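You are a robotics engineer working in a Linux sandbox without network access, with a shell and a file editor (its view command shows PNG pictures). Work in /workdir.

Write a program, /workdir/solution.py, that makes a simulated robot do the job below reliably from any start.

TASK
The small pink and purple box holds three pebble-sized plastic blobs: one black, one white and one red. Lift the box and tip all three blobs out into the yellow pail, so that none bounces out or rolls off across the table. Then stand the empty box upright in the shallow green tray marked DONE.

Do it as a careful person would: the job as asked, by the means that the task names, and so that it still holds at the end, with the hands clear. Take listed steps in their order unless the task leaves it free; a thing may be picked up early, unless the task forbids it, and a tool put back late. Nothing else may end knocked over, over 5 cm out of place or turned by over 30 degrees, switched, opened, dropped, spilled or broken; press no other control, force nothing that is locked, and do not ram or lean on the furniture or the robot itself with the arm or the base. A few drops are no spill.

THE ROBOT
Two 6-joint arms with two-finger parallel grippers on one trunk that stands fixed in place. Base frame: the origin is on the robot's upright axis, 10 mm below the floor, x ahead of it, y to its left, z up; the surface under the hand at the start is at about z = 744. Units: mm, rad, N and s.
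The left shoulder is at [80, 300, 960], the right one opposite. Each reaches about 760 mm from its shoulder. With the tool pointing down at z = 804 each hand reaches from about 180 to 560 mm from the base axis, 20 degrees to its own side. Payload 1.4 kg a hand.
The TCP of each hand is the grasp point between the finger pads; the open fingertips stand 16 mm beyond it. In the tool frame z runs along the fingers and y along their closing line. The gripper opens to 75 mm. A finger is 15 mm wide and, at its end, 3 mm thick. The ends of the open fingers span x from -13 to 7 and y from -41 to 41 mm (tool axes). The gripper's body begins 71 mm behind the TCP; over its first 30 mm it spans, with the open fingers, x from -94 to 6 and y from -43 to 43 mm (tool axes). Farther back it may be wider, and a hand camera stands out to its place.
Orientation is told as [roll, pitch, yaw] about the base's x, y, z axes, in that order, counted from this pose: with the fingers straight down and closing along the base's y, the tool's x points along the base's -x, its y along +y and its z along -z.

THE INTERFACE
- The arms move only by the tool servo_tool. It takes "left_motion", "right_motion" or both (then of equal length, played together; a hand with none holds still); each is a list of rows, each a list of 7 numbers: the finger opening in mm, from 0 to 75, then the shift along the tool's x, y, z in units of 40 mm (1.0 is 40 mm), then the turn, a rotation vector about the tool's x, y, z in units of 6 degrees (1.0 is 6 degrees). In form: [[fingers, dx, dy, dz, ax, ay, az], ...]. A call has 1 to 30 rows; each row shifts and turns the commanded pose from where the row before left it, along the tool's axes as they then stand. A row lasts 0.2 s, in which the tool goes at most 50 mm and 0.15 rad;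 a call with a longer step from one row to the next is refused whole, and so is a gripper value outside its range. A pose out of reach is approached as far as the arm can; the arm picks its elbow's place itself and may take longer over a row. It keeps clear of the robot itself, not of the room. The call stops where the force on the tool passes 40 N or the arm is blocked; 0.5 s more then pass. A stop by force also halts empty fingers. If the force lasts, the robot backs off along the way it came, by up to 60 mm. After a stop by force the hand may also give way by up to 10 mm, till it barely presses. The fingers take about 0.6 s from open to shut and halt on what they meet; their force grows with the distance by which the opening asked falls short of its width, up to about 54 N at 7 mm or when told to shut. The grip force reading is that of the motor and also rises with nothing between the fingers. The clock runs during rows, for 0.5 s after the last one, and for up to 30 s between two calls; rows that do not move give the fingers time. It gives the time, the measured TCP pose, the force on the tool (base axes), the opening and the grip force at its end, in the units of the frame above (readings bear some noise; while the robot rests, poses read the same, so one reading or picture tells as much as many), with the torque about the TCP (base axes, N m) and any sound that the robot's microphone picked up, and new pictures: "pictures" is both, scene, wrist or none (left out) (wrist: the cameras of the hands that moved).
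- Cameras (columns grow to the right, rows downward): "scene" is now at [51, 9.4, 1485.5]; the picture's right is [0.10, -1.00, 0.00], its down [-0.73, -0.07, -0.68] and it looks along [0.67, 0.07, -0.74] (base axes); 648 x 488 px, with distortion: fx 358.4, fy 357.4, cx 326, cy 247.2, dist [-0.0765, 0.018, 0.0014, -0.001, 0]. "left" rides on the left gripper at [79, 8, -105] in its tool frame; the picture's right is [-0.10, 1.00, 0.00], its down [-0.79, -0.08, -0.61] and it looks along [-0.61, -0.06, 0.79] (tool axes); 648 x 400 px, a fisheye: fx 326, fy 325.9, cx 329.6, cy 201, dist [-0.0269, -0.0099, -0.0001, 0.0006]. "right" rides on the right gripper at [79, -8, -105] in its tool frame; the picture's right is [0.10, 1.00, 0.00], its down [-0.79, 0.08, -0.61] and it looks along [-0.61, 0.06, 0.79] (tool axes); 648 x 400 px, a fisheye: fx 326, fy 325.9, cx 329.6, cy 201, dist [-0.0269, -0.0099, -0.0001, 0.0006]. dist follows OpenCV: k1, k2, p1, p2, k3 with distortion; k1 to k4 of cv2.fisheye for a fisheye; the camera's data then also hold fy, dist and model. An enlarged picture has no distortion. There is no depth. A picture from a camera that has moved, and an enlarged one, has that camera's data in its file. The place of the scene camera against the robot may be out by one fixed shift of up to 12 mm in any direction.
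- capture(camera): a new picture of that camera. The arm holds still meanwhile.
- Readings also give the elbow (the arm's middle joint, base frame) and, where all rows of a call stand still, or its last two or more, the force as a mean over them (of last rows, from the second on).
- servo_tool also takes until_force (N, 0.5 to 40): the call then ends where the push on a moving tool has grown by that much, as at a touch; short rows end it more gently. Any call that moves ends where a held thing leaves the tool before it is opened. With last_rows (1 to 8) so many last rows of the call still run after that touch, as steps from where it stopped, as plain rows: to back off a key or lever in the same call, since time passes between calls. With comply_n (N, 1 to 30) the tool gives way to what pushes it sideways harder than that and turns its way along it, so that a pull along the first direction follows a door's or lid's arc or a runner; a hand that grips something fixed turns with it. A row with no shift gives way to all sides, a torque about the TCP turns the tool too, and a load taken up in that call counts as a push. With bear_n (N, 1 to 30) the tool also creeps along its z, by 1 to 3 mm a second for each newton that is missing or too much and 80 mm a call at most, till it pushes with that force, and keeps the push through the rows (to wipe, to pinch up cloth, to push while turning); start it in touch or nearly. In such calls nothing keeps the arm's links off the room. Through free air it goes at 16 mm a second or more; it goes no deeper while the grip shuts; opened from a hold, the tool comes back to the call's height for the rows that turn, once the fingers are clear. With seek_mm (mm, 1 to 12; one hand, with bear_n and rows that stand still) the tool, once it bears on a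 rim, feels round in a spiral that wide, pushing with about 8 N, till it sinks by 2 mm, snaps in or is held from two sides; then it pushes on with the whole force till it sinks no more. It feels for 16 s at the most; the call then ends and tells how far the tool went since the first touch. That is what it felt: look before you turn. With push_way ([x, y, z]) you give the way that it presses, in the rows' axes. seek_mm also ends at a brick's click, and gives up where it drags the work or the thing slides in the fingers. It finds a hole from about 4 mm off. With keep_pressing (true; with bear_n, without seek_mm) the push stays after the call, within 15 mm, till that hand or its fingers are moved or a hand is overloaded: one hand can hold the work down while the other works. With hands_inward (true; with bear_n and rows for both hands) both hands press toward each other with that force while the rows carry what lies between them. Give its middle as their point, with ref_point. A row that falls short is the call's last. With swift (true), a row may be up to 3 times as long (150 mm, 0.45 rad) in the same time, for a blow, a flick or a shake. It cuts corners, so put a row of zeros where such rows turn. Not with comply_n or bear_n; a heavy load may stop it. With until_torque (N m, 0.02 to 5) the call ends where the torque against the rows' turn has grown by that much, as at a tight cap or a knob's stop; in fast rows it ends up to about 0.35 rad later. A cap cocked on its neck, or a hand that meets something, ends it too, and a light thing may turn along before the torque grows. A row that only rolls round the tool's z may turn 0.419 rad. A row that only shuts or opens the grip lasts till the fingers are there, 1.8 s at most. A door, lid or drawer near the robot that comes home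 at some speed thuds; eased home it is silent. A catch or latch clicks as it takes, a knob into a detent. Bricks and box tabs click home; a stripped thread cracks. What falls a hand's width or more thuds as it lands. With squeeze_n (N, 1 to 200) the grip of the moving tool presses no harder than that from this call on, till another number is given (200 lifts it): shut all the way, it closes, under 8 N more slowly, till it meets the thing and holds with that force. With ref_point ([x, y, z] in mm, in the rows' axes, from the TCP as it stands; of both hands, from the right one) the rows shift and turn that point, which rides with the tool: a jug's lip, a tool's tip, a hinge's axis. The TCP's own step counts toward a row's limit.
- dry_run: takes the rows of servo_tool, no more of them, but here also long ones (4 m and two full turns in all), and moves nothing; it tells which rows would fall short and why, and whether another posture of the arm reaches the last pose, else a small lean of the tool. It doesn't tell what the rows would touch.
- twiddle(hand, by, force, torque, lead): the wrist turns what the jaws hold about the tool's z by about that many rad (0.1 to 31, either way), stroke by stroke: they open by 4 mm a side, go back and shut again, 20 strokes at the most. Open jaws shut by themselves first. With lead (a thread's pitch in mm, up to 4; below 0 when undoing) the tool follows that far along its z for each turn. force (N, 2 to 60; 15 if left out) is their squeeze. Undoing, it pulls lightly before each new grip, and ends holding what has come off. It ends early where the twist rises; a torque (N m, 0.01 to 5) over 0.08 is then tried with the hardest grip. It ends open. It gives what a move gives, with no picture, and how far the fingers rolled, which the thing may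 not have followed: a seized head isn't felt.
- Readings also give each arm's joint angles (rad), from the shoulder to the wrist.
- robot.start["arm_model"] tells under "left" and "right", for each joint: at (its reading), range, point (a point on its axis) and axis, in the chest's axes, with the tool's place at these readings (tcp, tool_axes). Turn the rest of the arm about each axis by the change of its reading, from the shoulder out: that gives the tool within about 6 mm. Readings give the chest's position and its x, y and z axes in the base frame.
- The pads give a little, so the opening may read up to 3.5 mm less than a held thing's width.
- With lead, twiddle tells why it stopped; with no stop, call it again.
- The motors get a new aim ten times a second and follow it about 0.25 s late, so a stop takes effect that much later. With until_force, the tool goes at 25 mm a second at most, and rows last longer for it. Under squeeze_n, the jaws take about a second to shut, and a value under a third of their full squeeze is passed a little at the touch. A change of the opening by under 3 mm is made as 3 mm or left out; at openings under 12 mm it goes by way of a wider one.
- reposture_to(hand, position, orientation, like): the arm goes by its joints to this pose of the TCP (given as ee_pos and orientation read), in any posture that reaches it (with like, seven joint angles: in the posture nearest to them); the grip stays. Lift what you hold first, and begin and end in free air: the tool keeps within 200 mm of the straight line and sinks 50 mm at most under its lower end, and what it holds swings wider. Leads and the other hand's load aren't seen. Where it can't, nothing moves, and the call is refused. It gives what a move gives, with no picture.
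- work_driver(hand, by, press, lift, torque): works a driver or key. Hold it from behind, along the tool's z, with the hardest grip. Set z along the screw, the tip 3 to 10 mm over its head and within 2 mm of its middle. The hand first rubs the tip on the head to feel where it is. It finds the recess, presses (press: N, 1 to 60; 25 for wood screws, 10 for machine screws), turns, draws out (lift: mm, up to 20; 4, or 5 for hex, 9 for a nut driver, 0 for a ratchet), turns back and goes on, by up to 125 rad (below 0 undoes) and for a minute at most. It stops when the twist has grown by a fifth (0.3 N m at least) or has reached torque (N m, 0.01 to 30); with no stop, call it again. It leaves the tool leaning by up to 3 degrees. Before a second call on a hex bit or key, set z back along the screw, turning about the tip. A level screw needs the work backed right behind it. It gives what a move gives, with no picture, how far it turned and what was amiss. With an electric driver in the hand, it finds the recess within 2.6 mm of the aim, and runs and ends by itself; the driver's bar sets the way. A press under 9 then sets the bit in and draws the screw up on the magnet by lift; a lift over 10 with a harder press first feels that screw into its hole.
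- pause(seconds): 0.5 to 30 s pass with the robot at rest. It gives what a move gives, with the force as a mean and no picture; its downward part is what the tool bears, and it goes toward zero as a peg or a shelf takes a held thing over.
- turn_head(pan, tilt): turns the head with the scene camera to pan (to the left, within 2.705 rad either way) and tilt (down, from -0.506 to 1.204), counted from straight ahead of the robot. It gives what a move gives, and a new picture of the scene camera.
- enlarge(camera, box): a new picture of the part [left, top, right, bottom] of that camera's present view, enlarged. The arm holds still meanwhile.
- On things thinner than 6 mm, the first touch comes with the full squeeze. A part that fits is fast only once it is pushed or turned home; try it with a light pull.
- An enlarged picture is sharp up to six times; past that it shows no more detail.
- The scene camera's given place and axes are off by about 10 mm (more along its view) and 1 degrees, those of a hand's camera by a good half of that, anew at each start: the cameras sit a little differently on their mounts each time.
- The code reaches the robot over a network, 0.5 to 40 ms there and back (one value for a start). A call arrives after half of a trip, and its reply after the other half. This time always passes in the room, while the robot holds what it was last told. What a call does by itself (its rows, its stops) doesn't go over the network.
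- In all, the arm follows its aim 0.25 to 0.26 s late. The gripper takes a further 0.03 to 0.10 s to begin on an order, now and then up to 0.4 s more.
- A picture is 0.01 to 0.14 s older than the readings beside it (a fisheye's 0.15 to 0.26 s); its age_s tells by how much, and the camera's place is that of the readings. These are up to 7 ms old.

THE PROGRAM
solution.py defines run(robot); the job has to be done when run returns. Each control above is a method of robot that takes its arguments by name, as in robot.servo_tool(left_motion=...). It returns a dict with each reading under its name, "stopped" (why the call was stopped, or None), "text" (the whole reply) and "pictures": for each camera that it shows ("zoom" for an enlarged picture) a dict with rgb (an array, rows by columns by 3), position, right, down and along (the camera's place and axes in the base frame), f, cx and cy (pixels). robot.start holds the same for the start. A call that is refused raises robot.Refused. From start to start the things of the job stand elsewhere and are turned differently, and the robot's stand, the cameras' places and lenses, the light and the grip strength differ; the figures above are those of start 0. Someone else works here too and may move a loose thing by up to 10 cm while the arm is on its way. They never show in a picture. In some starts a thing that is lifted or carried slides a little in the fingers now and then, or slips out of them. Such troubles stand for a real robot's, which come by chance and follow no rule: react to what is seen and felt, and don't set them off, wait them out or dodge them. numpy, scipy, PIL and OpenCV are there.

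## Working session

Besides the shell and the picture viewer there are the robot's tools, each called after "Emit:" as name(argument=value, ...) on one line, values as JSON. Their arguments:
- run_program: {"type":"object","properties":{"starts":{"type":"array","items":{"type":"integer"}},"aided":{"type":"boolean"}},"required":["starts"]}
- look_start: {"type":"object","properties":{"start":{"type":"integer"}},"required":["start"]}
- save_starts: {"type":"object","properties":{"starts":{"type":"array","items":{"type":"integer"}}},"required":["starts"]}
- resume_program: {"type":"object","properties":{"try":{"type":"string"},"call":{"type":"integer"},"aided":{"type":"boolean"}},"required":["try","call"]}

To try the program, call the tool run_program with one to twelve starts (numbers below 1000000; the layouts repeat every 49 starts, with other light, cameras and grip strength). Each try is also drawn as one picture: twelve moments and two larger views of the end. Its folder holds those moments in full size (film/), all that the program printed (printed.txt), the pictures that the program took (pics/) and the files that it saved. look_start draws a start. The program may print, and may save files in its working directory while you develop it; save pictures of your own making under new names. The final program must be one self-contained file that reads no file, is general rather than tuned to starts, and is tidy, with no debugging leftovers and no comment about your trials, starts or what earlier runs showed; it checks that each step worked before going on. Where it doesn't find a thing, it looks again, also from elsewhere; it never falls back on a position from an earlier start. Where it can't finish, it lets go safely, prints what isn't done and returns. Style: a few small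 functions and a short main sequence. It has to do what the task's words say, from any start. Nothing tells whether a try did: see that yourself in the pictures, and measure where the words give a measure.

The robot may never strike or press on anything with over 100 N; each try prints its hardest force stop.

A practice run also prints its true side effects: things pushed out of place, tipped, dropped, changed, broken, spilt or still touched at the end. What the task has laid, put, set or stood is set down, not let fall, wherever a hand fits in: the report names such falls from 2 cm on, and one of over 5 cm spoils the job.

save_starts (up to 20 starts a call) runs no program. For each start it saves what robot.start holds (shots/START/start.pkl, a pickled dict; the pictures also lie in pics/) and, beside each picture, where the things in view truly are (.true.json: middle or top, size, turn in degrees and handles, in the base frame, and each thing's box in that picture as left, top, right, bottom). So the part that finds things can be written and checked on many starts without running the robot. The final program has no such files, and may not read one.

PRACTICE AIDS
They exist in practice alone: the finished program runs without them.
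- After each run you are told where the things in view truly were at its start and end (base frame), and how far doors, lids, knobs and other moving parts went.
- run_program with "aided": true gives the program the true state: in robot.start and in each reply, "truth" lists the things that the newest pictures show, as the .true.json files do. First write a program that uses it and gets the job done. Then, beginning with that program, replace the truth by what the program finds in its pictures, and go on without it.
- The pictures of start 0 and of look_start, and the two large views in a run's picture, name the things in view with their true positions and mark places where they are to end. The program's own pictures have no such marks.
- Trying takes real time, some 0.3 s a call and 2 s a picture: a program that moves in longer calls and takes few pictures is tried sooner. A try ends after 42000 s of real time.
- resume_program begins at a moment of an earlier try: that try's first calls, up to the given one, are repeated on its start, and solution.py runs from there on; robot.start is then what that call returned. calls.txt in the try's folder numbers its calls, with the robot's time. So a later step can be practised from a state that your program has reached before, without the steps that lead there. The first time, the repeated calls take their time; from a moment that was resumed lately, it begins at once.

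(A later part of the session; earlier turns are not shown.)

View /workdir/dev/v.png

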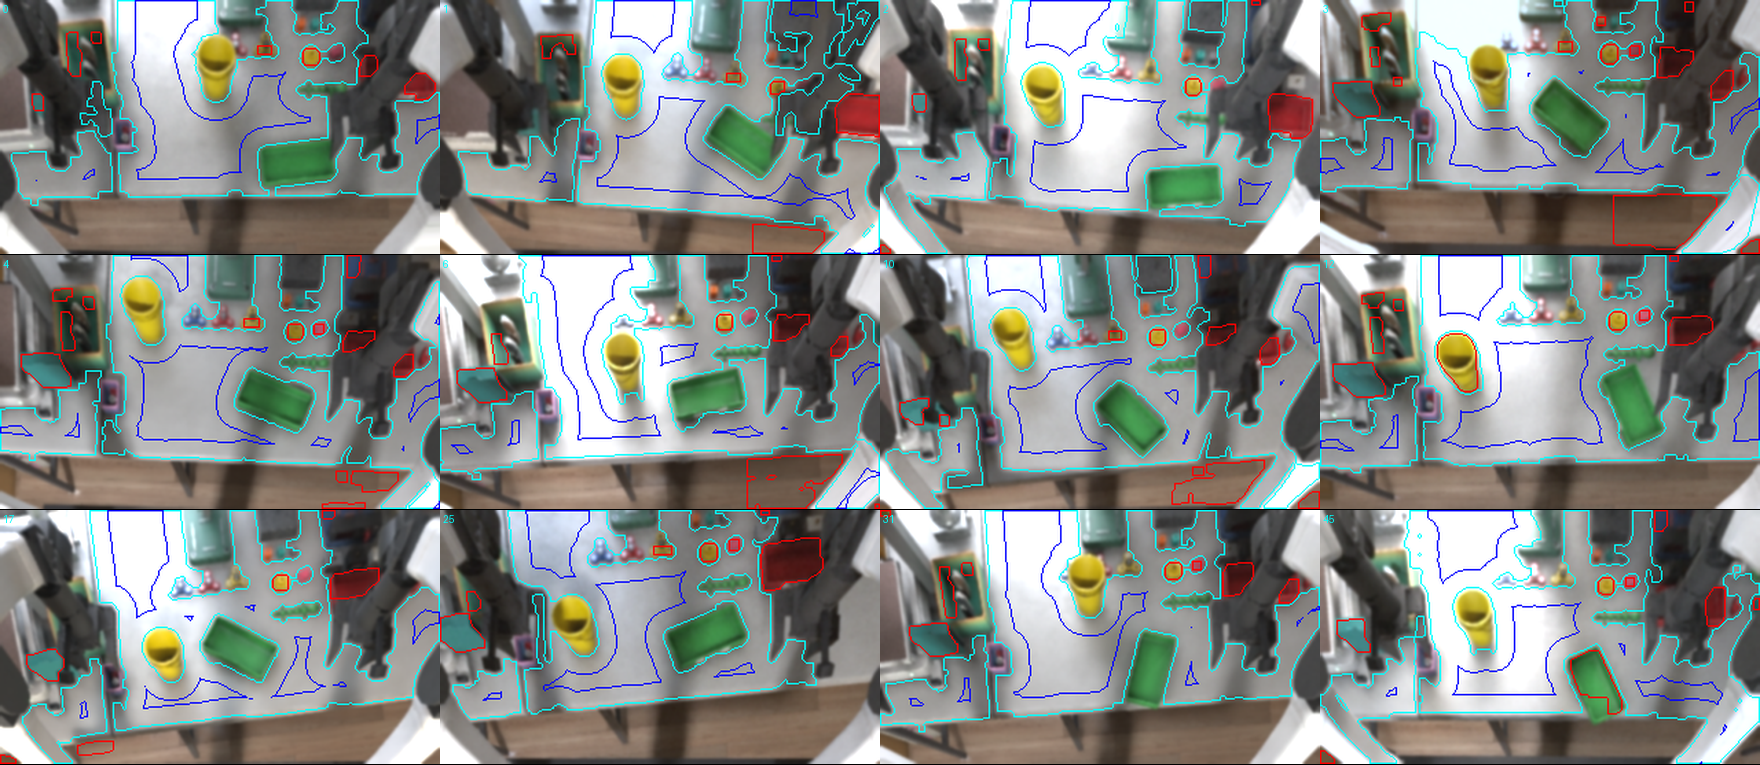

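```bash
cd /workdir && ls dev && cat dev/mk.sh && cat dev/p1.py
```

```text
common.py
dbg.py
e1.py
e2.py
kin.py
m0.png
m1.png
m2.png
m3.png
m4.png
m5.png
mk.sh
mont.py
p1.py
p2.py
p3.py
pd.py
reach.py
sol.py
t.py
tmap.py
v.png
vis.py
cd /workdir/dev
if [ "$1" = final ]; then cat p1.py p2.py p3.py | grep -v '#D$' > ../solution.py; else cat p1.py p2.py p3.py pd.py $1 > ../solution.py; fi
cat p1.py p2.py p3.py pd.py > sol.py
"""Tip the blobs from the pink box into the yellow pail, then stand the box in the green tray.

Things are found by fitting their outlines to pictures: roughly with the scene camera, exactly with
the camera of the hand that works on them. Pouring and placing each need their own grip, so the box
is stood on a free patch of the table and taken anew wherever the present grip will not do.
Poses are 4 x 4 matrices in mm; the origin of a thing is the middle of its rim.
"""
from collections import namedtuple

import cv2
import numpy as np
from scipy.spatial.transform import Rotation

DEG = np.pi / 180
TABLE = 735.0  # rough height, for looking; each hand measures its own
UP = np.array([0.0, 0.0, 1.0])


# ---------------------------------------------------------------- geometry

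def spin(vector):
    """Rotation matrices from rotation vectors."""
    vector = np.asarray(vector, float)
    return Rotation.from_rotvec(vector.reshape(-1, 3)).as_matrix().reshape(vector.shape + (3,))


def about(axis, angle):
    """Rotation matrices about the x (0), y (1) or z (2) axis."""
    i, j = (axis + 1) % 3, (axis + 2) % 3
    turn = np.zeros(np.shape(angle) + (3, 3))
    turn[..., axis, axis] = 1
    turn[..., i, i] = turn[..., j, j] = np.cos(angle)
    turn[..., j, i] = np.sin(angle)
    turn[..., i, j] = -turn[..., j, i]
    return turn


def frame(place, turn=np.eye(3)):
    pose = np.zeros(np.broadcast_shapes(np.shape(place)[:-1], turn.shape[:-2]) + (4, 4))
    pose[..., :3, :3], pose[..., :3, 3], pose[..., 3, 3] = turn, place, 1
    return pose


def shifted(pose, by):
    return frame(pose[..., :3, 3] + by, pose[..., :3, :3])


def carried(pose, points):
    """Points given in a pose's own axes, in the axes that the pose is given in."""
    return np.asarray(points, float) @ np.swapaxes(pose[..., :3, :3], -1, -2) + pose[..., None, :3, 3]


def unit(vector):
    return vector / (np.linalg.norm(vector, axis=-1, keepdims=True) + 1e-12)


def grid(*axes):
    return np.stack(np.meshgrid(*axes, indexing="ij"), -1).reshape(-1, len(axes))


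def apart(a, b):
    """Distance and angle between two poses."""
    return np.linalg.norm(a[:3, 3] - b[:3, 3]), Rotation.from_matrix(a[:3, :3].T @ b[:3, :3]).magnitude()


# ---------------------------------------------------------------- what the things look like

def rounded_rectangle(length, width, radius, step):
    """Points round the shape, with their outward normals."""
    points, normals = [], []
    for side, signs in enumerate(((1, 1, 0), (-1, 1, 0), (-1, -1, 0), (1, -1, 0))):
        corner = np.multiply(signs, [length / 2 - radius, width / 2 - radius, 0])
        out, along = about(2, side * np.pi / 2).T[:2]
        for back in np.arange((width, length)[side % 2] - 2 * radius - step / 2, 0, -step):
            points.append(corner + radius * out - back * along)
            normals.append(out)
        for normal in about(2, np.pi / 8 * np.arange(0.5, 4)) @ out:
            points.append(corner + radius * normal)
            normals.append(normal)
    return np.array(points), np.array(normals)


BOX_RIM, BOX_NORMALS = rounded_rectangle(76, 50, 9, 3)
TRAY_RIM, TRAY_NORMALS = rounded_rectangle(200, 100, 9, 6)


def box_outline(eye):
    """Points and tangents where the pink rim stands out against what lies behind it."""
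    outer = BOX_RIM - 0.6 * UP
    inner = outer - 2.8 * BOX_NORMALS
    tangents = np.cross(UP, BOX_NORMALS)
    far = ((eye - outer) * BOX_NORMALS).sum(1) < 0
    near = ((eye - inner) * BOX_NORMALS).sum(1) > 0
    return np.r_[outer[far], inner[near]], np.r_[tangents[far], -tangents[near]]


def tray_outline(eye):
    far = ((eye - TRAY_RIM) * TRAY_NORMALS).sum(1) < 0
    return TRAY_RIM - np.where(far, 0.5, 29.0)[:, None] * UP, np.cross(UP, TRAY_NORMALS)


PAIL_RINGS = np.array([(45.0, -1.0), (46.0, -16.0), (42.0, -17.0), (35.0, -99.0)])  # radius, height


def pail_outline(eye):
    """The pail's silhouette: those points of its surface whose line of sight just grazes it."""
    heights = np.unique(np.r_[PAIL_RINGS[:, 1], np.arange(-96, -24, 6)])
    radii = np.interp(heights, PAIL_RINGS[::-1, 1], PAIL_RINGS[::-1, 0])
    out = about(2, np.arange(0, 360, 6) * DEG)[:, :, 0]
    points = [radius * out + height * UP for radius, height in PAIL_RINGS]
    tangents = [np.cross(UP, out)] * len(PAIL_RINGS)
    for (r1, z1), (r0, z0) in zip(PAIL_RINGS, PAIL_RINGS[1:]):
        slope = (r1 - r0) / (z1 - z0)
        graze = (r0 + slope * (eye[2] - z0)) / np.hypot(*eye[:2])
        rise = np.arange(1, z1 - z0, np.clip((z1 - z0) / 15, 1.5, 4))[:, None]
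        for side in (1, -1) if abs(graze) < 1 else ():
            edge = about(2, np.arctan2(eye[1], eye[0]) + side * np.arccos(graze))[:, 0]
            points.append(r0 * edge + z0 * UP + rise * (slope * edge + UP))
            tangents.append(np.ones_like(rise) * unit(slope * edge + UP))
    points, tangents = np.vstack(points), np.vstack(tangents)

    def covered(spots):
        along = (heights - eye[2]) / (spots[:, 2:] - eye[2] + 1e-9)
        crossings = eye[:2] + along[..., None] * (spots - eye)[:, None, :2]
        nearest = eye + (spots - eye) * (-(spots - eye)[:, :2] @ eye[:2] / ((spots - eye)[:, :2] ** 2).sum(1))[:, None]
        inside = np.linalg.norm(nearest[:, :2], axis=1) < np.interp(nearest[:, 2], heights, radii, 0, 0)
        return inside | (np.linalg.norm(crossings, axis=-1) < radii).any(1)

    normals = 0.2 * unit(np.cross(points - eye, tangents))
    ahead, behind = covered(points + normals), covered(points - normals)
    return points[ahead != behind], np.where(ahead[:, None], -tangents, tangents)[ahead != behind]


FINGER_EDGE = np.array([(6, 58.8, -42), (6, 44.7, -7), (6, 40.2, 16.5), (6, 37.5, 16.5), (-5, 37.5, 15.5),
                        (-36, 37.5, -27)])


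def finger_outline(eye):
    """The edges of the open fingers as their hand's camera sees them, in tool axes."""
    points, tangents = [], []
    for side in (1, -1):
        corners = FINGER_EDGE * [1, side, 1]
        for a, b in zip(corners, corners[1:]):
            share = np.linspace(0.15, 0.85, max(3, int(np.linalg.norm(b - a) / 3)))[:, None]
            points.append(a + share * (b - a))
            tangents.append(np.ones_like(share) * side * unit(b - a))
    return np.vstack(points), np.vstack(tangents)


Thing = namedtuple("Thing", "name tint least_tint outline height radius yaw_step")
BOX = Thing("box", lambda r, g, b: np.minimum(r - g, 2 * (b - g)), 0.17, box_outline, 38, 42, 12)
PAIL = Thing("pail", lambda r, g, b: np.minimum(r, g) - b - np.abs(r - 1.1 * g), 0.35, pail_outline, 100, 46, 180)
TRAY = Thing("tray", lambda r, g, b: g - np.maximum(r, b), 0.3, tray_outline, 30, 108, 6)
FINGERS = Thing("fingers", lambda r, g, b: 60 * np.log(900 / (r + g + b + 30)), None, finger_outline, 0, 60, 180)


# ---------------------------------------------------------------- seeing

def sample(image, pixels):
    flat = np.asarray(pixels, np.float32).reshape(-1, pixels.shape[-2], 2)
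    values = cv2.remap(image, flat[..., 0], flat[..., 1], cv2.INTER_LINEAR, borderMode=cv2.BORDER_REPLICATE)
    return values.reshape(pixels.shape[:-1] + image.shape[2:])


class View:
    """A picture with its camera. Its colours are balanced so that the table is grey."""

    def __init__(self, picture, white=None, correction=np.eye(4)):
        axes = np.array([picture["right"], picture["down"], picture["along"]], float).T
        pose = correction @ frame(picture["position"], Rotation.from_matrix(axes).as_matrix())
        self.eye, self.axes = pose[:3, 3], pose[:3, :3]
        self.focal = np.array([picture["f"], picture.get("fy", picture["f"])])
        self.centre = np.array([picture["cx"], picture["cy"]])
        self.fisheye = picture.get("model") == "fisheye"
        self.dist = np.array(picture.get("dist", np.zeros(5)), float)
        rgb = np.asarray(picture["rgb"], np.float32)
        self.size = np.array(rgb.shape[1::-1])
        self.white = self.table_colour(rgb) if white is None else white
        self.rgb = rgb / self.white

    def project(self, points):
        seen = (points - self.eye) @ self.axes
        if self.fisheye:
            angle = np.arctan2(np.linalg.norm(seen[..., :2], axis=-1, keepdims=True), seen[..., 2:])
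            flat = unit(seen[..., :2]) * angle * np.polyval([*self.dist[3::-1], 1], np.minimum(angle ** 2, 2))
        else:
            k1, k2, p1, p2, k3 = self.dist
            flat = seen[..., :2] / np.maximum(seen[..., 2:], 1)
            r2 = np.minimum((flat ** 2).sum(-1, keepdims=True), 2)
            flat = flat * (np.polyval([k3, k2, k1, 1], r2) + 2 * flat @ [[p2], [p1]]) + r2 * [p2, p1]
        return flat * self.focal + self.centre

    def shows(self, pixels):
        return ((pixels > 2) & (pixels < self.size - 3)).all(-1)

    def table_colour(self, rgb):
        pixels = self.project(grid(np.arange(370, 700, 8), np.arange(-400, 300, 8), [TABLE]))
        colours = sample(rgb, pixels[self.shows(pixels)]) + 1
        colours = colours[colours.max(1) <= max(245, np.percentile(colours.max(1), 30))]
        colours = colours[colours.sum(1) >= np.percentile(colours.sum(1), 40)]
        return np.median(colours / colours.mean(1, keepdims=True), 0)

    def tint(self, thing):
        """How strongly each pixel shows the thing's colour."""
        return np.maximum(thing.tint(*cv2.split(cv2.GaussianBlur(self.rgb, (0, 0), 0.8))), 0)

    def mask(self, thing):
        """From 0 to 1: whether each pixel has the thing's colour, however bright it is."""
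        if thing.least_tint is None:
            return self.tint(thing) / 30
        return np.clip(self.tint(thing) / (self.rgb.mean(2) + 20) / thing.least_tint - 0.5, 0, 1)

    def outline(self, thing, pose):
        return thing.outline(pose[:3, :3].T @ (self.eye - pose[:3, 3]))

    def scale(self, pose):
        """Pixels per mm at that place."""
        return self.focal[0] / np.linalg.norm(self.eye - pose[:3, 3])

    def search(self, thing, guess, span, yaws=(0,), step=4):
        """The pose, slid and turned in its own plane, with most of the outline on the colour's edge."""
        mask = cv2.GaussianBlur(self.mask(thing), (0, 0), 0.4 * step * self.scale(guess))
        steps = np.arange(-span, span + 1, step)
        slides = grid(steps, steps, [0]) @ guess[:3, :3].T
        best = (-1, guess)
        for yaw in yaws:
            pose = guess @ frame([0, 0, 0], about(2, yaw * DEG))
            points, tangents = self.outline(thing, pose)
            points, tangents = carried(pose, points[::2]), tangents[::2] @ pose[:3, :3].T
            out = 0.7 * step * unit(np.cross(points - self.eye, tangents))
            inside, outside = (sample(mask, self.project(slides[:, None] + points + way * out)) for way in (-1, 1))
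            contrast = np.clip(inside - outside, 0, 0.6).mean(1)
            if contrast.max() > best[0]:
                best = (contrast.max(), shifted(pose, slides[contrast.argmax()]))
        return best[1]

    def edges(self, tint, pixels, tangents, reach, width):
        """Across each piece of outline, the place where the colour ends most sharply, and if it does."""
        normals = tangents[:, ::-1] * [-1, 1]
        across = np.arange(-reach, reach, 0.25)
        lines = pixels[:, None] + across[:, None] * normals[:, None]
        profile = np.mean([sample(tint, lines + side * width * tangents[:, None]) for side in (-1, 0, 1)], 0)
        fall = -cv2.GaussianBlur(np.gradient(profile, 0.25, axis=1), (17, 1), 3)
        at, sharpness = fall.argmax(1), fall.max(1)
        found = (sharpness > max(0.5, 0.2 * np.percentile(sharpness, 85))) & (at > 0) & (at < len(across) - 1)
        return pixels + across[at, None] * normals, normals, found & self.shows(pixels)

    def refine(self, thing, guess, doubt, reaches=(6, 4, 2, 2)):
        """Fit the outline to the edges. `doubt` is the guess's spread: three shifts, three turns.

        Gives the pose and the share of the outline in the picture that lies on an edge.
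        """
        tint, prior, change = self.tint(thing), np.array(doubt, float) ** -2, np.zeros(6)

        def posed(by):
            return frame(guess[:3, 3] + by[:3], spin(by[3:]) @ guess[:3, :3])

        def misses(by):
            return ((self.project(carried(posed(by), points)) - edges) * normals).sum(1)

        for reach in reaches:
            pose = posed(change)
            points, tangents = self.outline(thing, pose)
            pixels, scale = self.project(carried(pose, points)), self.scale(pose)
            if self.shows(pixels).sum() < 12:
                return guess, 0.0
            tangents = unit(self.project(carried(pose, points + 0.1 * tangents)) - pixels)
            window = max(reach * scale, 3)
            edges, normals, found = self.edges(tint, pixels, tangents, window, scale)
            for tolerance in np.maximum(window / 1.5 ** np.arange(1, 7), max(1, 0.4 * scale)):
                miss = misses(change)
                slopes = np.array([(misses(change + d) - miss) / d.sum() for d in np.diag([0.1] * 3 + [1e-3] * 3)])
                weights = found / (1 + (miss / tolerance) ** 2) ** 2 / (0.75 * reach) ** 2
                change -= np.linalg.solve(slopes * weights @ slopes.T + np.diag(prior),
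                                          slopes @ (weights * miss) + prior * change)
        good = found & (np.abs(misses(change)) < max(1, 0.7 * scale))
        return posed(change), good.sum() / max(self.shows(pixels).sum(), 25)

    def find(self, thing, table, doubt):
        """The best fit of the thing standing anywhere on the table, and its share of fitting outline."""
        xs, ys = np.arange(240, 860, 4), np.arange(-520, 540, 4)
        places = grid(xs, ys, [table + 0.6 * thing.height])
        pixels = self.project(places).reshape(len(xs), len(ys), 2)
        coloured = np.uint8((sample(self.mask(thing), pixels) > 0.5) & self.shows(pixels))
        coloured = cv2.morphologyEx(coloured, cv2.MORPH_CLOSE, np.ones((3, 3)))
        labels = cv2.connectedComponents(coloured)[1].ravel()
        areas = np.bincount(labels)[1:] * 4 ** 2
        fits = [(None, 0.0)]
        for label in np.argsort(-areas)[:3]:
            if areas[label] > 0.2 * thing.radius ** 2:
                patch = places[labels == label + 1]
                guess = frame((patch.min(0) + patch.max(0)) / 2 + 0.4 * thing.height * UP)
                guess = self.search(thing, guess, 20 + 0.3 * thing.radius, range(-90, 90, thing.yaw_step), 5)
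                fits.append(self.refine(thing, guess, doubt))
        return max(fits, key=lambda fit: fit[1])
```

```bash
cd /workdir && cat dev/p2.py
```

```text
# ---------------------------------------------------------------- the arms

class Setback(Exception):
    """A step did not work; look again and retry it."""


SIDE = {"left": 1, "right": -1}
DOWN = np.diag([-1.0, 1.0, -1.0])
UPPER_ARM, FOREARM, ELBOW_BEND, WRIST_LINK = 264.0, 252.2, 0.2402, 74.0
WRIST = np.array([-44.0, 0.0, -166.3])
OPEN = 75
# Balls (x, y, z, radius) that enclose the hand with its camera, and the box.
HAND_BALLS = np.array([(86, 0, -114, 20), (45, 0, -116, 10), (-44, 0, -110, 35), (-44, 0, -166, 38), (-80, 0, -95, 18)]
                      + [(x, side * y, z, r) for side in (1, -1) for x, y, z, r in
                         ((-85, 48, -64, 13), (-3, 48, -58, 14), (-44, 44, -42, 15), (0, 38, 6, 6))], float)
BOX_BALLS = grid([-29, 0, 29], [-16, 16], [-9, -29], [11.0])


def tool_pose(place):
    """Pose of the tool from x, y, z, yaw, roll and its forward lean."""
    return frame(place[..., :3], about(2, place[..., 3]) @ about(0, place[..., 4]) @ about(1, -place[..., 5]) @ DOWN)


def tool_place(pose):
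    return np.r_[pose[:3, 3], Rotation.from_matrix(pose[:3, :3] @ DOWN).as_euler("ZXY") * [1, 1, -1]]


def grip(lean):
    """The tool in the box's axes, across its width, with the fingers leaning that many degrees forward."""
    return tool_pose(np.array([0, 0, np.interp(lean, [-35, -20, 0], [-4, -10, -12]), 0, 0, lean * DEG]))


def shoulder(hand):
    return np.array([60.0, 300.0 * SIDE[hand], 960.0])


def posture(hand, tool):
    """The joints' slack (1 is ample, 0 is at a limit) and two balls round the wrist motor, for tool poses."""
    wrist = carried(tool, [WRIST])[..., 0, :]
    x, y, z = np.moveaxis(wrist - shoulder(hand), -1, 0)
    swing = np.arctan2(y, x)
    axes = about(2, -swing) @ tool[..., :3, :3]
    sideways = np.arcsin(np.clip(axes[..., 1, 2], -1, 1))
    link = np.arctan2(axes[..., 0, 2], axes[..., 2, 2]) % (2 * np.pi)
    out, up = np.hypot(x, y) - 20 - WRIST_LINK * np.sin(link), z - WRIST_LINK * np.cos(link)
    stretch = np.hypot(out, up)
    bend = np.arccos(np.clip((stretch ** 2 - UPPER_ARM ** 2 - FOREARM ** 2) / (2 * UPPER_ARM * FOREARM), -1, 1))
    raised = np.arctan2(out, up) - np.arctan2(FOREARM * np.sin(bend), UPPER_ARM + FOREARM * np.cos(bend))
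    pitch = link - raised - bend - ELBOW_BEND
    hinge = about(1, link)[..., 0]
    roll = np.arctan2((axes[..., 1] * hinge).sum(-1), (axes[..., 0] * hinge).sum(-1))
    slack = np.stack([(515 - stretch) / 30, (stretch - 150) / 50, (1.53 - abs(pitch)) / 0.15,
                      (1.4 - abs(sideways)) / 0.3, (2.05 - abs(roll)) / 0.25, (1.6 - abs(swing)) / 0.2], -1)
    motor = (about(2, swing) @ -hinge[..., None])[..., 0]
    return slack, wrist[..., None, :] + motor[..., None, :] * [[40], [75]]


class Arm:
    """One arm with its camera. Its poses are in terms of its own readings."""

    def __init__(self, robot, hand):
        self.robot, self.hand, self.reading = robot, hand, robot.start
        self.aim = self.pose()
        self.fingers = OPEN
        self.load = self.lean = None  # the box in tool axes, and the lean of the grip on it
        self.offset = np.zeros(3)  # from the scene camera's places to this arm's
        self.mount, self.mount_fit = np.eye(4), 0.35  # corrects the camera's place on the tool
        self.white = View(robot.start["pictures"][hand]).white
        self.calibrate(robot.start["pictures"][hand])

    def pose(self):
        turn = Rotation.from_euler("xyz", self.reading[self.hand + "_orientation"]).as_matrix()
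        return frame(self.reading[self.hand + "_ee_pos"], turn @ DOWN)

    def grips_box(self):
        return 44 < self.reading[self.hand + "_opening"] < 54

    def send(self, steps, **options):
        """Play steps (shift in mm, turn in rad, in tool axes). Tells why they were stopped, if they were."""
        rows = np.c_[[self.fingers] * len(steps), steps / np.repeat([40, 6 * DEG], 3)].tolist()
        for first in range(0, len(rows), 30):
            self.reading = self.robot.servo_tool(**{self.hand + "_motion": rows[first:first + 30]}, **options)
            if self.reading["stopped"] or (self.load is not None and not self.grips_box()):
                self.aim = self.pose()
                break
        if self.load is not None and not self.grips_box():
            self.load = None
            raise Setback("the box slipped out of the fingers")
        return self.reading["stopped"]

    def follow(self, places, speed, **options):
        """Go through the places at that many mm a row, easing in and out."""
        places = np.array([tool_place(self.aim), *places])
        legs = np.diff(places, axis=0)
        lengths = np.maximum(np.linalg.norm(legs[:, :3], axis=1), 300 * np.linalg.norm(legs[:, 3:], axis=1))
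        marks = np.r_[0, np.cumsum(lengths + 1e-6)]
        count = int(marks[-1] / speed) + 3
        paces = np.minimum(np.minimum(np.arange(count), np.arange(count)[::-1]) + 1, 3)
        stops = np.r_[0, np.cumsum(paces)] * marks[-1] / paces.sum()
        poses = tool_pose(np.stack([np.interp(stops, marks, column) for column in places.T], -1))
        steps = np.linalg.inv(poses[:-1]) @ poses[1:]
        self.aim = poses[-1]
        stopped = self.send(np.c_[steps[:, :3, 3], Rotation.from_matrix(steps[:, :3, :3]).as_rotvec()], **options)
        # The soft joints rest off their aim; the next move makes up for most of that.
        self.aim = tool_pose(0.3 * tool_place(self.aim) + 0.7 * tool_place(self.pose()))
        if stopped and "until_force" not in options:
            raise Setback(f"the {self.hand} arm was stopped ({stopped})")
        return stopped

    def move(self, pose, speed=15, within=None):
        """Go straight to the pose; with `within`, correct until the readings are that many mm from it."""
        for _ in range(4):
            self.follow([tool_place(pose)], speed)
            if within is None or apart(pose, self.pose())[0] < within:
                return

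    def set_fingers(self, opening):
        self.fingers = opening
        self.send(np.zeros((5, 6)), squeeze_n=25)

    def calibrate(self, picture):
        """Learn how the camera sits on the tool from where it sees the open fingers."""
        if self.mount_fit < 0.9 and self.reading[self.hand + "_opening"] > OPEN - 1:
            view = View(picture, self.white)
            guess = view.search(FINGERS, self.pose(), 26, step=2)
            seen, fit = view.refine(FINGERS, guess, (8, 8, 8, 0.008, 0.008, 0.008), (5, 4, 3, 2, 2))
            if fit > self.mount_fit:
                self.mount, self.mount_fit = np.linalg.inv(seen) @ self.pose(), fit
            dbg("mount " + self.hand, view, FINGERS, seen, fit, self.pose())  #D

    def look(self):
        self.send(np.zeros((1, 6)), pictures="wrist")
        picture = self.reading["pictures"][self.hand]
        self.calibrate(picture)
        view = View(picture, self.white, self.pose() @ self.mount @ np.linalg.inv(self.pose()))
        if self.load is not None:
            self.check_load(view)
        return view

    def check_load(self, view):
        """Measure how the box lies in the fingers."""
        guess = view.search(BOX, self.pose() @ self.load, 15, step=3)
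        seen, fit = view.refine(BOX, guess, (5, 5, 5, 0.08, 0.08, 0.08))
        dbg("load", view, BOX, seen, fit, self.pose() @ self.load)  #D
        if fit > 0.5:
            self.load = np.linalg.inv(self.pose()) @ seen

    def holding_at(self, box):
        """The tool pose that brings the held box to that pose."""
        return box @ np.linalg.inv(self.load)


# ---------------------------------------------------------------- the table and what is on it

CELL = 4
MAP_X, MAP_Y = np.arange(180, 920, CELL), np.arange(-640, 640, CELL)
BLOCKED = 100.0


def penalty(slack):
    """Cost of the slacks along the last axis: none when ample, prohibitive below zero."""
    return (3 * np.clip(1 - slack, 0, None) ** 2 + BLOCKED * (slack < 0)).sum(-1)


def cells(points):
    return (points[..., 1::-1] - [MAP_Y[0], MAP_X[0]]) / CELL


def look_up(chart, points):
    index = np.clip(np.rint(cells(points)).astype(int), 0, [len(MAP_Y) - 1, len(MAP_X) - 1])
    return chart[index[..., 1], index[..., 0]]


def distance_to(mask):
    return CELL * cv2.distanceTransform(np.uint8(~mask), cv2.DIST_L2, 5)


class Room:
    """What the scene camera tells: where the things stand and where the table is bare."""

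    def __init__(self, robot):
        self.robot, self.poses = robot, {}
        self.view = self.bare = self.clutter = None

    def update(self, reply, things):
        """Note where the picture shows the things; gives those that it shows."""
        self.view = View(reply["pictures"]["scene"])
        seen = []
        for thing in things:
            pose, fit = self.view.find(thing, TABLE, (30, 30, 15, 0.01, 0.01, 0.3))
            dbg("scene", self.view, thing, pose, fit, self.poses.get(thing))  #D
            if fit > 0.6:
                sight = pose[:3, 3] - self.view.eye
                place = self.view.eye + sight * (TABLE + thing.height - self.view.eye[2]) / sight[2]
                self.poses[thing] = frame(place, about(2, np.arctan2(pose[1, 0], pose[0, 0])))
                seen.append(thing)
        return seen

    def glance(self, things):
        return self.update(self.robot.capture(camera="scene"), things)

    def survey(self, things):
        """Find the things, turning the head until all are seen, and chart the table."""
        missing = set(things)
        for pan, tilt in ((0.05, 0.98), (0.4, 0.9), (-0.4, 0.9), (0.0, 1.1)):
            missing -= set(self.update(self.robot.turn_head(pan=pan, tilt=tilt), things))
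            if not missing:
                return self.chart(things)
        raise Setback("cannot see the " + " or the ".join(thing.name for thing in missing))

    def chart(self, things):
        """Chart how far each place is from anything but bare table, and from unknown coloured things."""
        pixels = self.view.project(grid(MAP_X, MAP_Y, [TABLE])).reshape(len(MAP_X), len(MAP_Y), 2)
        top = np.log(cv2.GaussianBlur(sample(self.view.rgb, pixels), (0, 0), 1) + 12)
        light = top.mean(2)
        coloured = np.ptp(top, axis=2) > 0.2
        edged = np.hypot(*np.gradient(light)) > 0.09
        plain = cv2.morphologyEx(np.uint8(~coloured & ~edged & self.view.shows(pixels)), cv2.MORPH_OPEN, np.ones((5, 5)))
        labels = cv2.connectedComponents(plain)[1]
        ring = 75 * about(2, np.arange(0, 360, 10) * DEG)[..., 0]
        beside = np.concatenate([look_up(labels, self.poses[thing][:3, 3] + ring) for thing in things])
        table = np.isin(labels, np.flatnonzero(np.bincount(beside) > 4)) & (labels > 0)
        known = np.zeros(self.view.size[::-1], np.uint8)
        for thing in things:
            rim = {BOX: BOX_RIM, TRAY: TRAY_RIM, PAIL: unit(ring) * PAIL.radius}[thing]
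            hull = self.view.project(carried(self.poses[thing], np.r_[rim, rim - thing.height * UP]))
            cv2.fillConvexPoly(known, cv2.convexHull(np.int32(np.rint(hull))), 1)
        known = sample(cv2.dilate(known, np.ones((9, 9))), pixels) > 0
        beyond_edge = np.maximum.accumulate(cv2.dilate(np.uint8(table), np.ones((1, 101))), axis=0)
        beyond_edge = cv2.erode(beyond_edge, np.ones((31, 1))) > 0
        unknown = np.uint8((np.ptp(top, axis=2) > 0.35) & beyond_edge & ~known)
        self.bare = distance_to(~table)
        self.clutter = distance_to(cv2.morphologyEx(unknown, cv2.MORPH_OPEN, np.ones((7, 7))) > 0)
        self.top = top  #D

    def place(self, arm, thing):
        """Where the thing is for that arm."""
        return shifted(self.poses[thing], arm.offset)

    def beside(self, thing, points):
        """How far the points are from the thing, seen from above."""
        local = ((points - self.poses[thing][:3, 3]) @ self.poses[thing][:3, :3])[..., :2]
        if thing is PAIL:
            return np.linalg.norm(local, axis=-1) - PAIL.radius
        return np.linalg.norm(np.maximum(np.abs(local) - ((100, 50) if thing is TRAY else (38, 25)), 0), axis=-1)

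    def strain(self, arm, tool, avoid, load=None, roomy=45):
        """Cost of tool poses: nearness to the joints' limits, the table, clutter and the things to avoid."""
        slack, motor = posture(arm.hand, tool)
        balls, radii = [motor, carried(tool, HAND_BALLS[:, :3])], [38, 38, *HAND_BALLS[:, 3]]
        if load is not None:
            balls, radii = balls + [carried(tool @ load, BOX_BALLS[:, :3])], [*radii, *BOX_BALLS[:, 3]]
        balls = np.concatenate(balls, -2) - arm.offset
        heights = balls[..., 2] - TABLE

        def gap(beside, height):
            return (np.hypot(np.maximum(beside, 0), np.maximum(heights - height, 0)) - radii).min(-1, keepdims=True)

        gaps = [gap(self.beside(thing, balls), thing.height) / roomy for thing in avoid]
        clutter = np.maximum(gap(look_up(self.clutter, balls), 100) / 30, 0)
        return penalty(np.concatenate([slack, gap(0, 0) / 12, clutter, *gaps], -1))

    def route(self, arm, goal, avoid):
        """Places along an easy way to the goal: up, across by a detour if need be, and down."""
        start, end = tool_place(arm.aim), tool_place(goal)
        detours = np.arange(-180, 181, 60)
        dx, dy, rise, turned, leaned = grid(detours, detours, [0, 35, 70, 120, 160], [0.1, 0.5, 0.9], [0.2, 0.7]).T
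        paths = start + np.array([0, 0, 0.5, 1, 1])[:, None] * (end - start) * np.ones((len(dx), 1, 1))
        paths[:, 2, :2] += np.c_[dx, dy]
        paths[:, 2, 3::2] = start[3::2] + np.c_[turned, leaned] * (end - start)[3::2]
        paths[:, 1:4, 2] = np.maximum(paths[:, 1:4, 2], min(start[2], end[2]) + rise[:, None])
        legs = np.diff(paths, axis=1)
        leg, share = np.divmod(np.r_[0.5, np.arange(1, 3.1, 0.125), 3.5], 1)
        probes = paths[:, leg.astype(int)] + share[:, None] * legs[:, leg.astype(int)]
        strains = self.strain(arm, tool_pose(probes), avoid, arm.load)
        lengths = np.linalg.norm(legs * np.repeat([1, 100], 3), axis=-1).sum(1)
        best = np.argmin(strains.max(1) + 3 * strains.mean(1) + lengths / 300)
        log("route", arm.hand, dx[best], dy[best], rise[best], turned[best], leaned[best], strains[best].max().round(1))  #D
        if strains[best, 1:-1].max() > BLOCKED:
            raise Setback(f"no clear way for the {arm.hand} arm")
        return paths[best, 1:]


# ---------------------------------------------------------------- choosing grips and places

Way = namedtuple("Way", "cost arm lean box")  # a grip, and the pose of the box at which it is used
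POURING_LEANS = (-35, -30, -25, -20, -15, -10, -5)
CARRYING_LEANS = (0, 10, 20, 30)
LOOK_HEIGHT = 70
LIP = np.array([-37.0, 0.0, 0.0])
# Stations of the pour: tilt in degrees, and mm of the lip past the pail's middle and above its rim.
# The blobs slide out backward, toward the hand, so the lip goes past the middle.
APPROACH = ((60, -70, 60), (80, -5, 32), (92, 22, 16))
POUR = ((100, 22, 12), (122, 22, 12))


def cheapest(ways):
    return min(ways, key=lambda way: way.cost)


def tipped(pail, yaw, tilt, past, above):
    """The pose of the box at a station of the pour."""
    lip = pail[:3, 3] + about(2, yaw) @ [past, 0, above]
    return frame(lip, about(2, yaw) @ about(1, -tilt * DEG)) @ frame(-LIP)


def grip_costs(room, arm, lean, boxes, avoid=(PAIL, TRAY)):
    """Cost of taking or leaving the box at these poses with this grip."""
    tool = boxes @ grip(lean)
    return room.strain(arm, tool, avoid) + room.strain(arm, shifted(tool, LOOK_HEIGHT * UP), avoid) + abs(lean - 12) / 50


def ways_to_pour(room, arms):
    ways = []
    for arm in arms:
        pail = room.place(arm, PAIL)
        x, y, _ = pail[:3, 3] - shoulder(arm.hand)
        boxes = np.array([tipped(pail, np.arctan2(y, x), *station) for station in APPROACH + POUR])
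        for lean in POURING_LEANS:
            ways.append(Way(room.strain(arm, boxes @ grip(lean), (PAIL, TRAY), roomy=25).max(), arm, lean, boxes[0]))
    return ways


def ways_to_stow(room, arms):
    along, yaw = grid(np.arange(-40, 41, 10), np.arange(0, 360, 10)).T
    askew = np.interp(np.abs((yaw + 90) % 180 - 90), [0, 10, 20, 30, 70, 80, 90], [0, 0.6, 2.5, 8, 8, 4, 2.5])
    ways = []
    for arm in arms:
        boxes = room.place(arm, TRAY) @ frame(along[:, None] * [1, 0, 0] + 11 * UP, about(2, yaw * DEG))
        for lean in CARRYING_LEANS:
            costs = grip_costs(room, arm, lean, boxes, (PAIL,)) + askew + (along / 40) ** 2
            ways.append(Way(costs.min(), arm, lean, boxes[costs.argmin()]))
    return ways


def way_to_take(room, arm, lean, box=None):
    """The better of the two ways round to take the standing box with this grip."""
    boxes = (room.place(arm, BOX) if box is None else box) @ frame([0, 0, 0], about(2, np.array([0, np.pi])))
    costs = grip_costs(room, arm, lean, boxes)
    return Way(costs.min(), arm, lean, boxes[costs.argmin()])


def way_to_relay(room, firsts, seconds):
    """The first grip and bare place where the box is best left for one of the second grips."""
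    spots = grid(np.arange(260, 640, 15), np.arange(-330, 400, 15), [TABLE + BOX.height])
    spots = spots[look_up(room.bare, spots) > BOX.radius + 12]
    if not len(spots):
        raise Setback("no bare place on the table to change the grip")
    cramped = penalty((look_up(room.bare, spots)[:, None, None] - BOX.radius - 12) / 40)
    boxes = frame(spots[:, None], about(2, np.arange(0, 360, 15) * DEG))

    def costs(way):
        here = shifted(boxes, way.arm.offset)
        trip = np.linalg.norm(here[..., :2, 3] - way.box[:2, 3], axis=-1)
        return way.cost + grip_costs(room, way.arm, way.lean, here) + (trip / 400) ** 2

    onward = np.min([costs(way) for way in sorted(seconds, key=lambda way: way.cost)[:4]], axis=0)
    onward = np.minimum(onward, np.roll(onward, 12, axis=1)) + cramped
    ways = []
    for way in sorted(firsts, key=lambda way: way.cost)[:3]:
        total = costs(way) + onward
        ways.append(way._replace(cost=total.min(), box=shifted(boxes.reshape(-1, 4, 4)[total.argmin()], way.arm.offset)))
    return cheapest(ways)
```

```bash
cd /workdir && cat dev/p3.py && cat dev/pd.py && cat dev/common.py dev/dbg.py dev/mont.py
```

```text
# ---------------------------------------------------------------- the steps of the job

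STANDING = (15, 15, 15, 0.06, 0.06, 0.2)  # spread of a standing thing's pose in a hand's picture


def park(arm):
    """Lift the open hand clear and draw it back to its own side, out of the scene camera's way."""
    here = tool_place(arm.aim)
    rest = np.array([250, 400 * SIDE[arm.hand], 940, 0.45 * SIDE[arm.hand], 0, 0.1])
    if np.linalg.norm(here[:3] - rest[:3]) > 30:
        lifted = here + [0, 0, np.clip(TABLE + 160 - here[2], 30, None), 0, 0, 0]
        arm.follow([lifted, rest], 40)


def spot_box(arm, guess):
    """Where the hand's camera sees the standing box."""
    view = arm.look()
    box, fit = view.refine(BOX, view.search(BOX, guess, 44, (-12, 0, 12)), STANDING)
    dbg("box", view, BOX, box, fit, guess)  #D
    if fit < 0.6:
        raise Setback("the box is not where it was")
    return box


def take(room, way):
    """Come over the standing box, aim with the hand's camera, grip it and lift it a little."""
    arm, hold = way.arm, grip(way.lean)
    arm.follow(room.route(arm, shifted(way.box @ hold, LOOK_HEIGHT * UP), (BOX, PAIL, TRAY)), 35)
    box = spot_box(arm, way.box)
    for _ in range(3):
        arm.move(box @ shifted(hold, 38 * UP), within=3)
        box, before = spot_box(arm, box), box
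        if apart(box, before)[0] < 6:
            break
    arm.offset += (box - way.box)[:3, 3] * [0.7, 0.7, 1]
    arm.move(box @ hold, speed=8, within=2.5)
    arm.set_fingers(0)
    if not arm.grips_box():
        raise Setback("the fingers missed the box")
    arm.load, arm.lean = np.linalg.inv(hold), way.lean
    arm.move(shifted(arm.pose(), 25 * UP), speed=8)
    arm.look()


def lower_and_release(room, arm, box):
    """Lower the box until it stands, open the fingers and lift them off it."""
    tool = arm.holding_at(box)
    for _ in range(3):
        arm.follow([tool_place(shifted(tool, -20 * UP))], 4, until_force=7)
        log("touch", arm.reading["stopped"], (arm.pose() - tool)[:3, 3], arm.reading[arm.hand + "_force"])  #D
        if (arm.pose() - tool)[2, 3] < 10:
            break
    room.poses[BOX] = shifted(box, -arm.offset)
    arm.load = None
    arm.set_fingers(64)
    arm.move(shifted(arm.pose(), LOOK_HEIGHT * UP), speed=12)
    arm.set_fingers(OPEN)


def set_down(room, way):
    arm = way.arm
    arm.follow(room.route(arm, shifted(arm.holding_at(way.box), 25 * UP), (PAIL, TRAY)), 25)
    arm.look()
    lower_and_release(room, arm, way.box)


def fetch(room, arms, ways_for):
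    """Get the box into one of the grips that `ways_for` offers, changing the grip on the table if need be."""
    for _ in range(8):
        holder = next((arm for arm in arms if arm.load is not None), None)
        room.glance((PAIL, TRAY) if holder else (BOX, PAIL, TRAY))
        ways = [way for way in ways_for(room, arms) if way.cost < BLOCKED]
        log("ways", [(w.arm.hand[0], w.lean, round(float(w.cost), 1)) for w in ways])  #D
        if not ways:
            raise Setback("neither arm reaches there")
        if holder:
            for way in ways:
                if way.arm is holder and way.lean == holder.lean:
                    return way
            set_down(room, way_to_relay(room, [Way(0, holder, holder.lean, holder.pose())], ways))
            continue
        direct = [way_to_take(room, way.arm, way.lean) for way in ways]
        direct = cheapest(first._replace(cost=first.cost + way.cost) for first, way in zip(direct, ways))
        relay = way_to_relay(room, [way_to_take(room, arm, lean) for arm in arms for lean in CARRYING_LEANS], ways)
        way = direct if direct.cost < relay.cost + 6 else way_to_take(room, relay.arm, relay.lean)
        log("take", way.arm.hand, way.lean, round(way.cost, 1), "direct", round(direct.cost, 1), "relay", round(relay.cost, 1))  #D
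        if way.cost > BLOCKED:
            raise Setback("neither hand can get at the box")
        for arm in arms:
            if arm is not way.arm:
                park(arm)
        take(room, way)
    raise Setback("could not get a fitting grip on the box")


def empty_box(room, arms):
    way = fetch(room, arms, ways_to_pour)
    arm, pail = way.arm, room.place(way.arm, PAIL)
    yaw = np.arctan2(way.box[1, 0], way.box[0, 0])
    arm.follow(room.route(arm, arm.holding_at(way.box), (PAIL, TRAY)), 20)
    for station in APPROACH + POUR[:1]:
        arm.move(arm.holding_at(tipped(pail, yaw, *station)), speed=10, within=3)
        view = arm.look()
        guess = view.search(PAIL, pail, 40) if station is APPROACH[0] else pail
        seen, fit = view.refine(PAIL, guess, (10, 10, 10, 0.04, 0.04, 0.001), (10, 6, 4, 2, 2))
        dbg("pail", view, PAIL, seen, fit, pail)  #D
        if fit > 0.3:
            pail = seen
    arm.move(arm.holding_at(tipped(pail, yaw, *POUR[0])), speed=5, within=3)
    arm.move(arm.holding_at(tipped(pail, yaw, *POUR[1])), speed=5)
    arm.look()
    arm.follow([tool_place(arm.holding_at(tipped(pail, yaw, *station))) for station in ((105, 22, 25), (85, 10, 40), APPROACH[0])], 12)
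    arm.look()


def stow_box(room, arms):
    way = fetch(room, arms, ways_to_stow)
    arm, tray = way.arm, room.place(way.arm, TRAY)
    seat = np.linalg.inv(tray) @ way.box
    arm.follow(room.route(arm, shifted(arm.holding_at(way.box), LOOK_HEIGHT * UP), (PAIL, TRAY)), 25)
    for height in (42, 38):
        view = arm.look()
        seen, fit = view.refine(TRAY, view.search(TRAY, tray, 44, (-6, 0, 6)), STANDING, (10, 6, 4, 2, 2))
        dbg("tray", view, TRAY, seen, fit, tray)  #D
        if fit > 0.3:
            tray = seen
        arm.move(arm.holding_at(tray @ shifted(seat, height * UP)), speed=10, within=3)
    lower_and_release(room, arm, tray @ seat)
    park(arm)


def run(robot):
    room, arms = Room(robot), [Arm(robot, hand) for hand in SIDE]
    for arm in arms:
        park(arm)
    room.survey((BOX, PAIL, TRAY))
    empty_box(room, arms)
    stow_box(room, arms)


# ---- development harness
import pickle, traceback
np.set_printoptions(precision=1, suppress=True, linewidth=200)
_LOG, _REC, _CALLS, _LAST = [], [], [], {}
def log(*a): _LOG.append(f"[{len(_CALLS)}] " + " ".join(str(x) for x in a))
def dbg(tag, view, thing, pose, fit, guess):
    if pose is None: return log(tag, thing.name, "none")
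    _REC.append((len(_CALLS), tag, thing.name, pose, fit, guess, view.eye, view.axes, view.white, view.pic))
    d = "" if guess is None else f"d={pose[:3,3]-guess[:3,3]} r={Rotation.from_matrix(pose[:3,:3]@guess[:3,:3].T).as_rotvec()/DEG}"
    if tag != "scene" or guess is None or fit < .7 or apart(pose, guess)[0] > 25: log(tag, thing.name, pose[:3, 3], f"fit={fit:.2f}", d)
_vi = View.__init__
def _vinit(self, picture, *a, **k): self.pic = picture; _vi(self, picture, *a, **k)
View.__init__ = _vinit
class _Spy:
    def __init__(s, r): s._r = r; s.start = r.start; s.Refused = r.Refused
    def __getattr__(s, n):
        def f(**k):
            r = getattr(s._r, n)(**k)
            _CALLS.append((n, k, {a: b for a, b in r.items() if a not in ("pictures", "text")}))
            if r.get("stopped") and "until_force" not in k: log("STOPPED", r["stopped"])
            if r.get("heard"): log("HEARD", r["heard"])
            return r
        return f
_run = run
_print = print
def print(*a): log("PRINT", *a); _print(*a)
def run(robot):
    try: _run(_Spy(robot))
    except Exception: log(traceback.format_exc()); _print(_LOG[-1][-300:])
    open("log.txt", "w").write("\n".join(_LOG) + "\n"); pickle.dump((_REC, _CALLS), open("rec.pkl", "wb"))
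import json,pickle,os,numpy as np
def truth(s):
    T={}
    for c in ('scene','left','right'):
        for t in json.load(open(f'/workdir/shots/{s}/pics/000_{c}.true.json'))['things']:
            T.setdefault(t['name'],[])
            if not any(t['centre']==u['centre'] for u in T[t['name']]): T[t['name']].append(t)
    return T
def start(s): return pickle.load(open(f'/workdir/shots/{s}/start.pkl','rb'))
import numpy as np, cv2
def resid(M,v,th,P,reach=2):
    pts,tan=v.outline(th,P); px=v.project(M.carried(P,pts)); sc=v.scale(P)
    t=M.unit(v.project(M.carried(P,pts+.1*tan))-px); e,n,f=v.edges(v.tint(th),px,t,max(3,reach*sc),sc)
    return pts,px,((e-px)*n).sum(1)/sc,f
def overlay(M,v,items,crop=True,k=2):
    im=cv2.resize(np.clip(255*(v.rgb/255)**.75,0,255).astype(np.uint8),None,fx=k,fy=k,interpolation=cv2.INTER_CUBIC); A=[]
    for th,P in items:
        if P is None: continue
        pts,px,r,f=resid(M,v,th,P); A.append(px)
        for u,a,b in zip(px,r,f): cv2.circle(im,tuple(map(int,(u+.5)*k)),2,(0,255,255) if b and abs(a)<max(.7,1/v.scale(P)) else (255,0,0),-1)
    if crop and A:
        A=np.vstack(A); lo=np.clip(A.min(0)-20,0,v.size-30).astype(int)*k; hi=np.maximum((A.max(0)+20).astype(int)*k,lo+30); im=im[lo[1]:hi[1],lo[0]:hi[0]]
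    return im
import sys
from PIL import Image, ImageDraw
def mont(files,out,cols=3,w=648,h=488,label=True):
    n=len(files); M=Image.new('RGB',(w*cols,h*((n+cols-1)//cols)))
    for i,f in enumerate(files):
        if isinstance(f,str): im=Image.open(f).convert('RGB'); name='/'.join(f.split('/')[-3::2])
        else: name,a=f; im=Image.fromarray(a)
        s=min(w/im.width,h/im.height); im=im.resize((int(im.width*s),int(im.height*s)),Image.LANCZOS)
        if label: ImageDraw.Draw(im).text((3,3),str(name),fill=(0,255,255))
        M.paste(im,((i%cols)*w,(i//cols)*h))
    M.save(out)
if __name__=='__main__':
    cols,w,h=map(int,sys.argv[1].split(','))
    mont(sys.argv[2:],'/workdir/dev/v.png',cols,w,h)
```

```bash
cd /workdir && sh dev/mk.sh && ls runs
```

```text
004_start0
005_start0
006_start14
006_start17
007_start17
```

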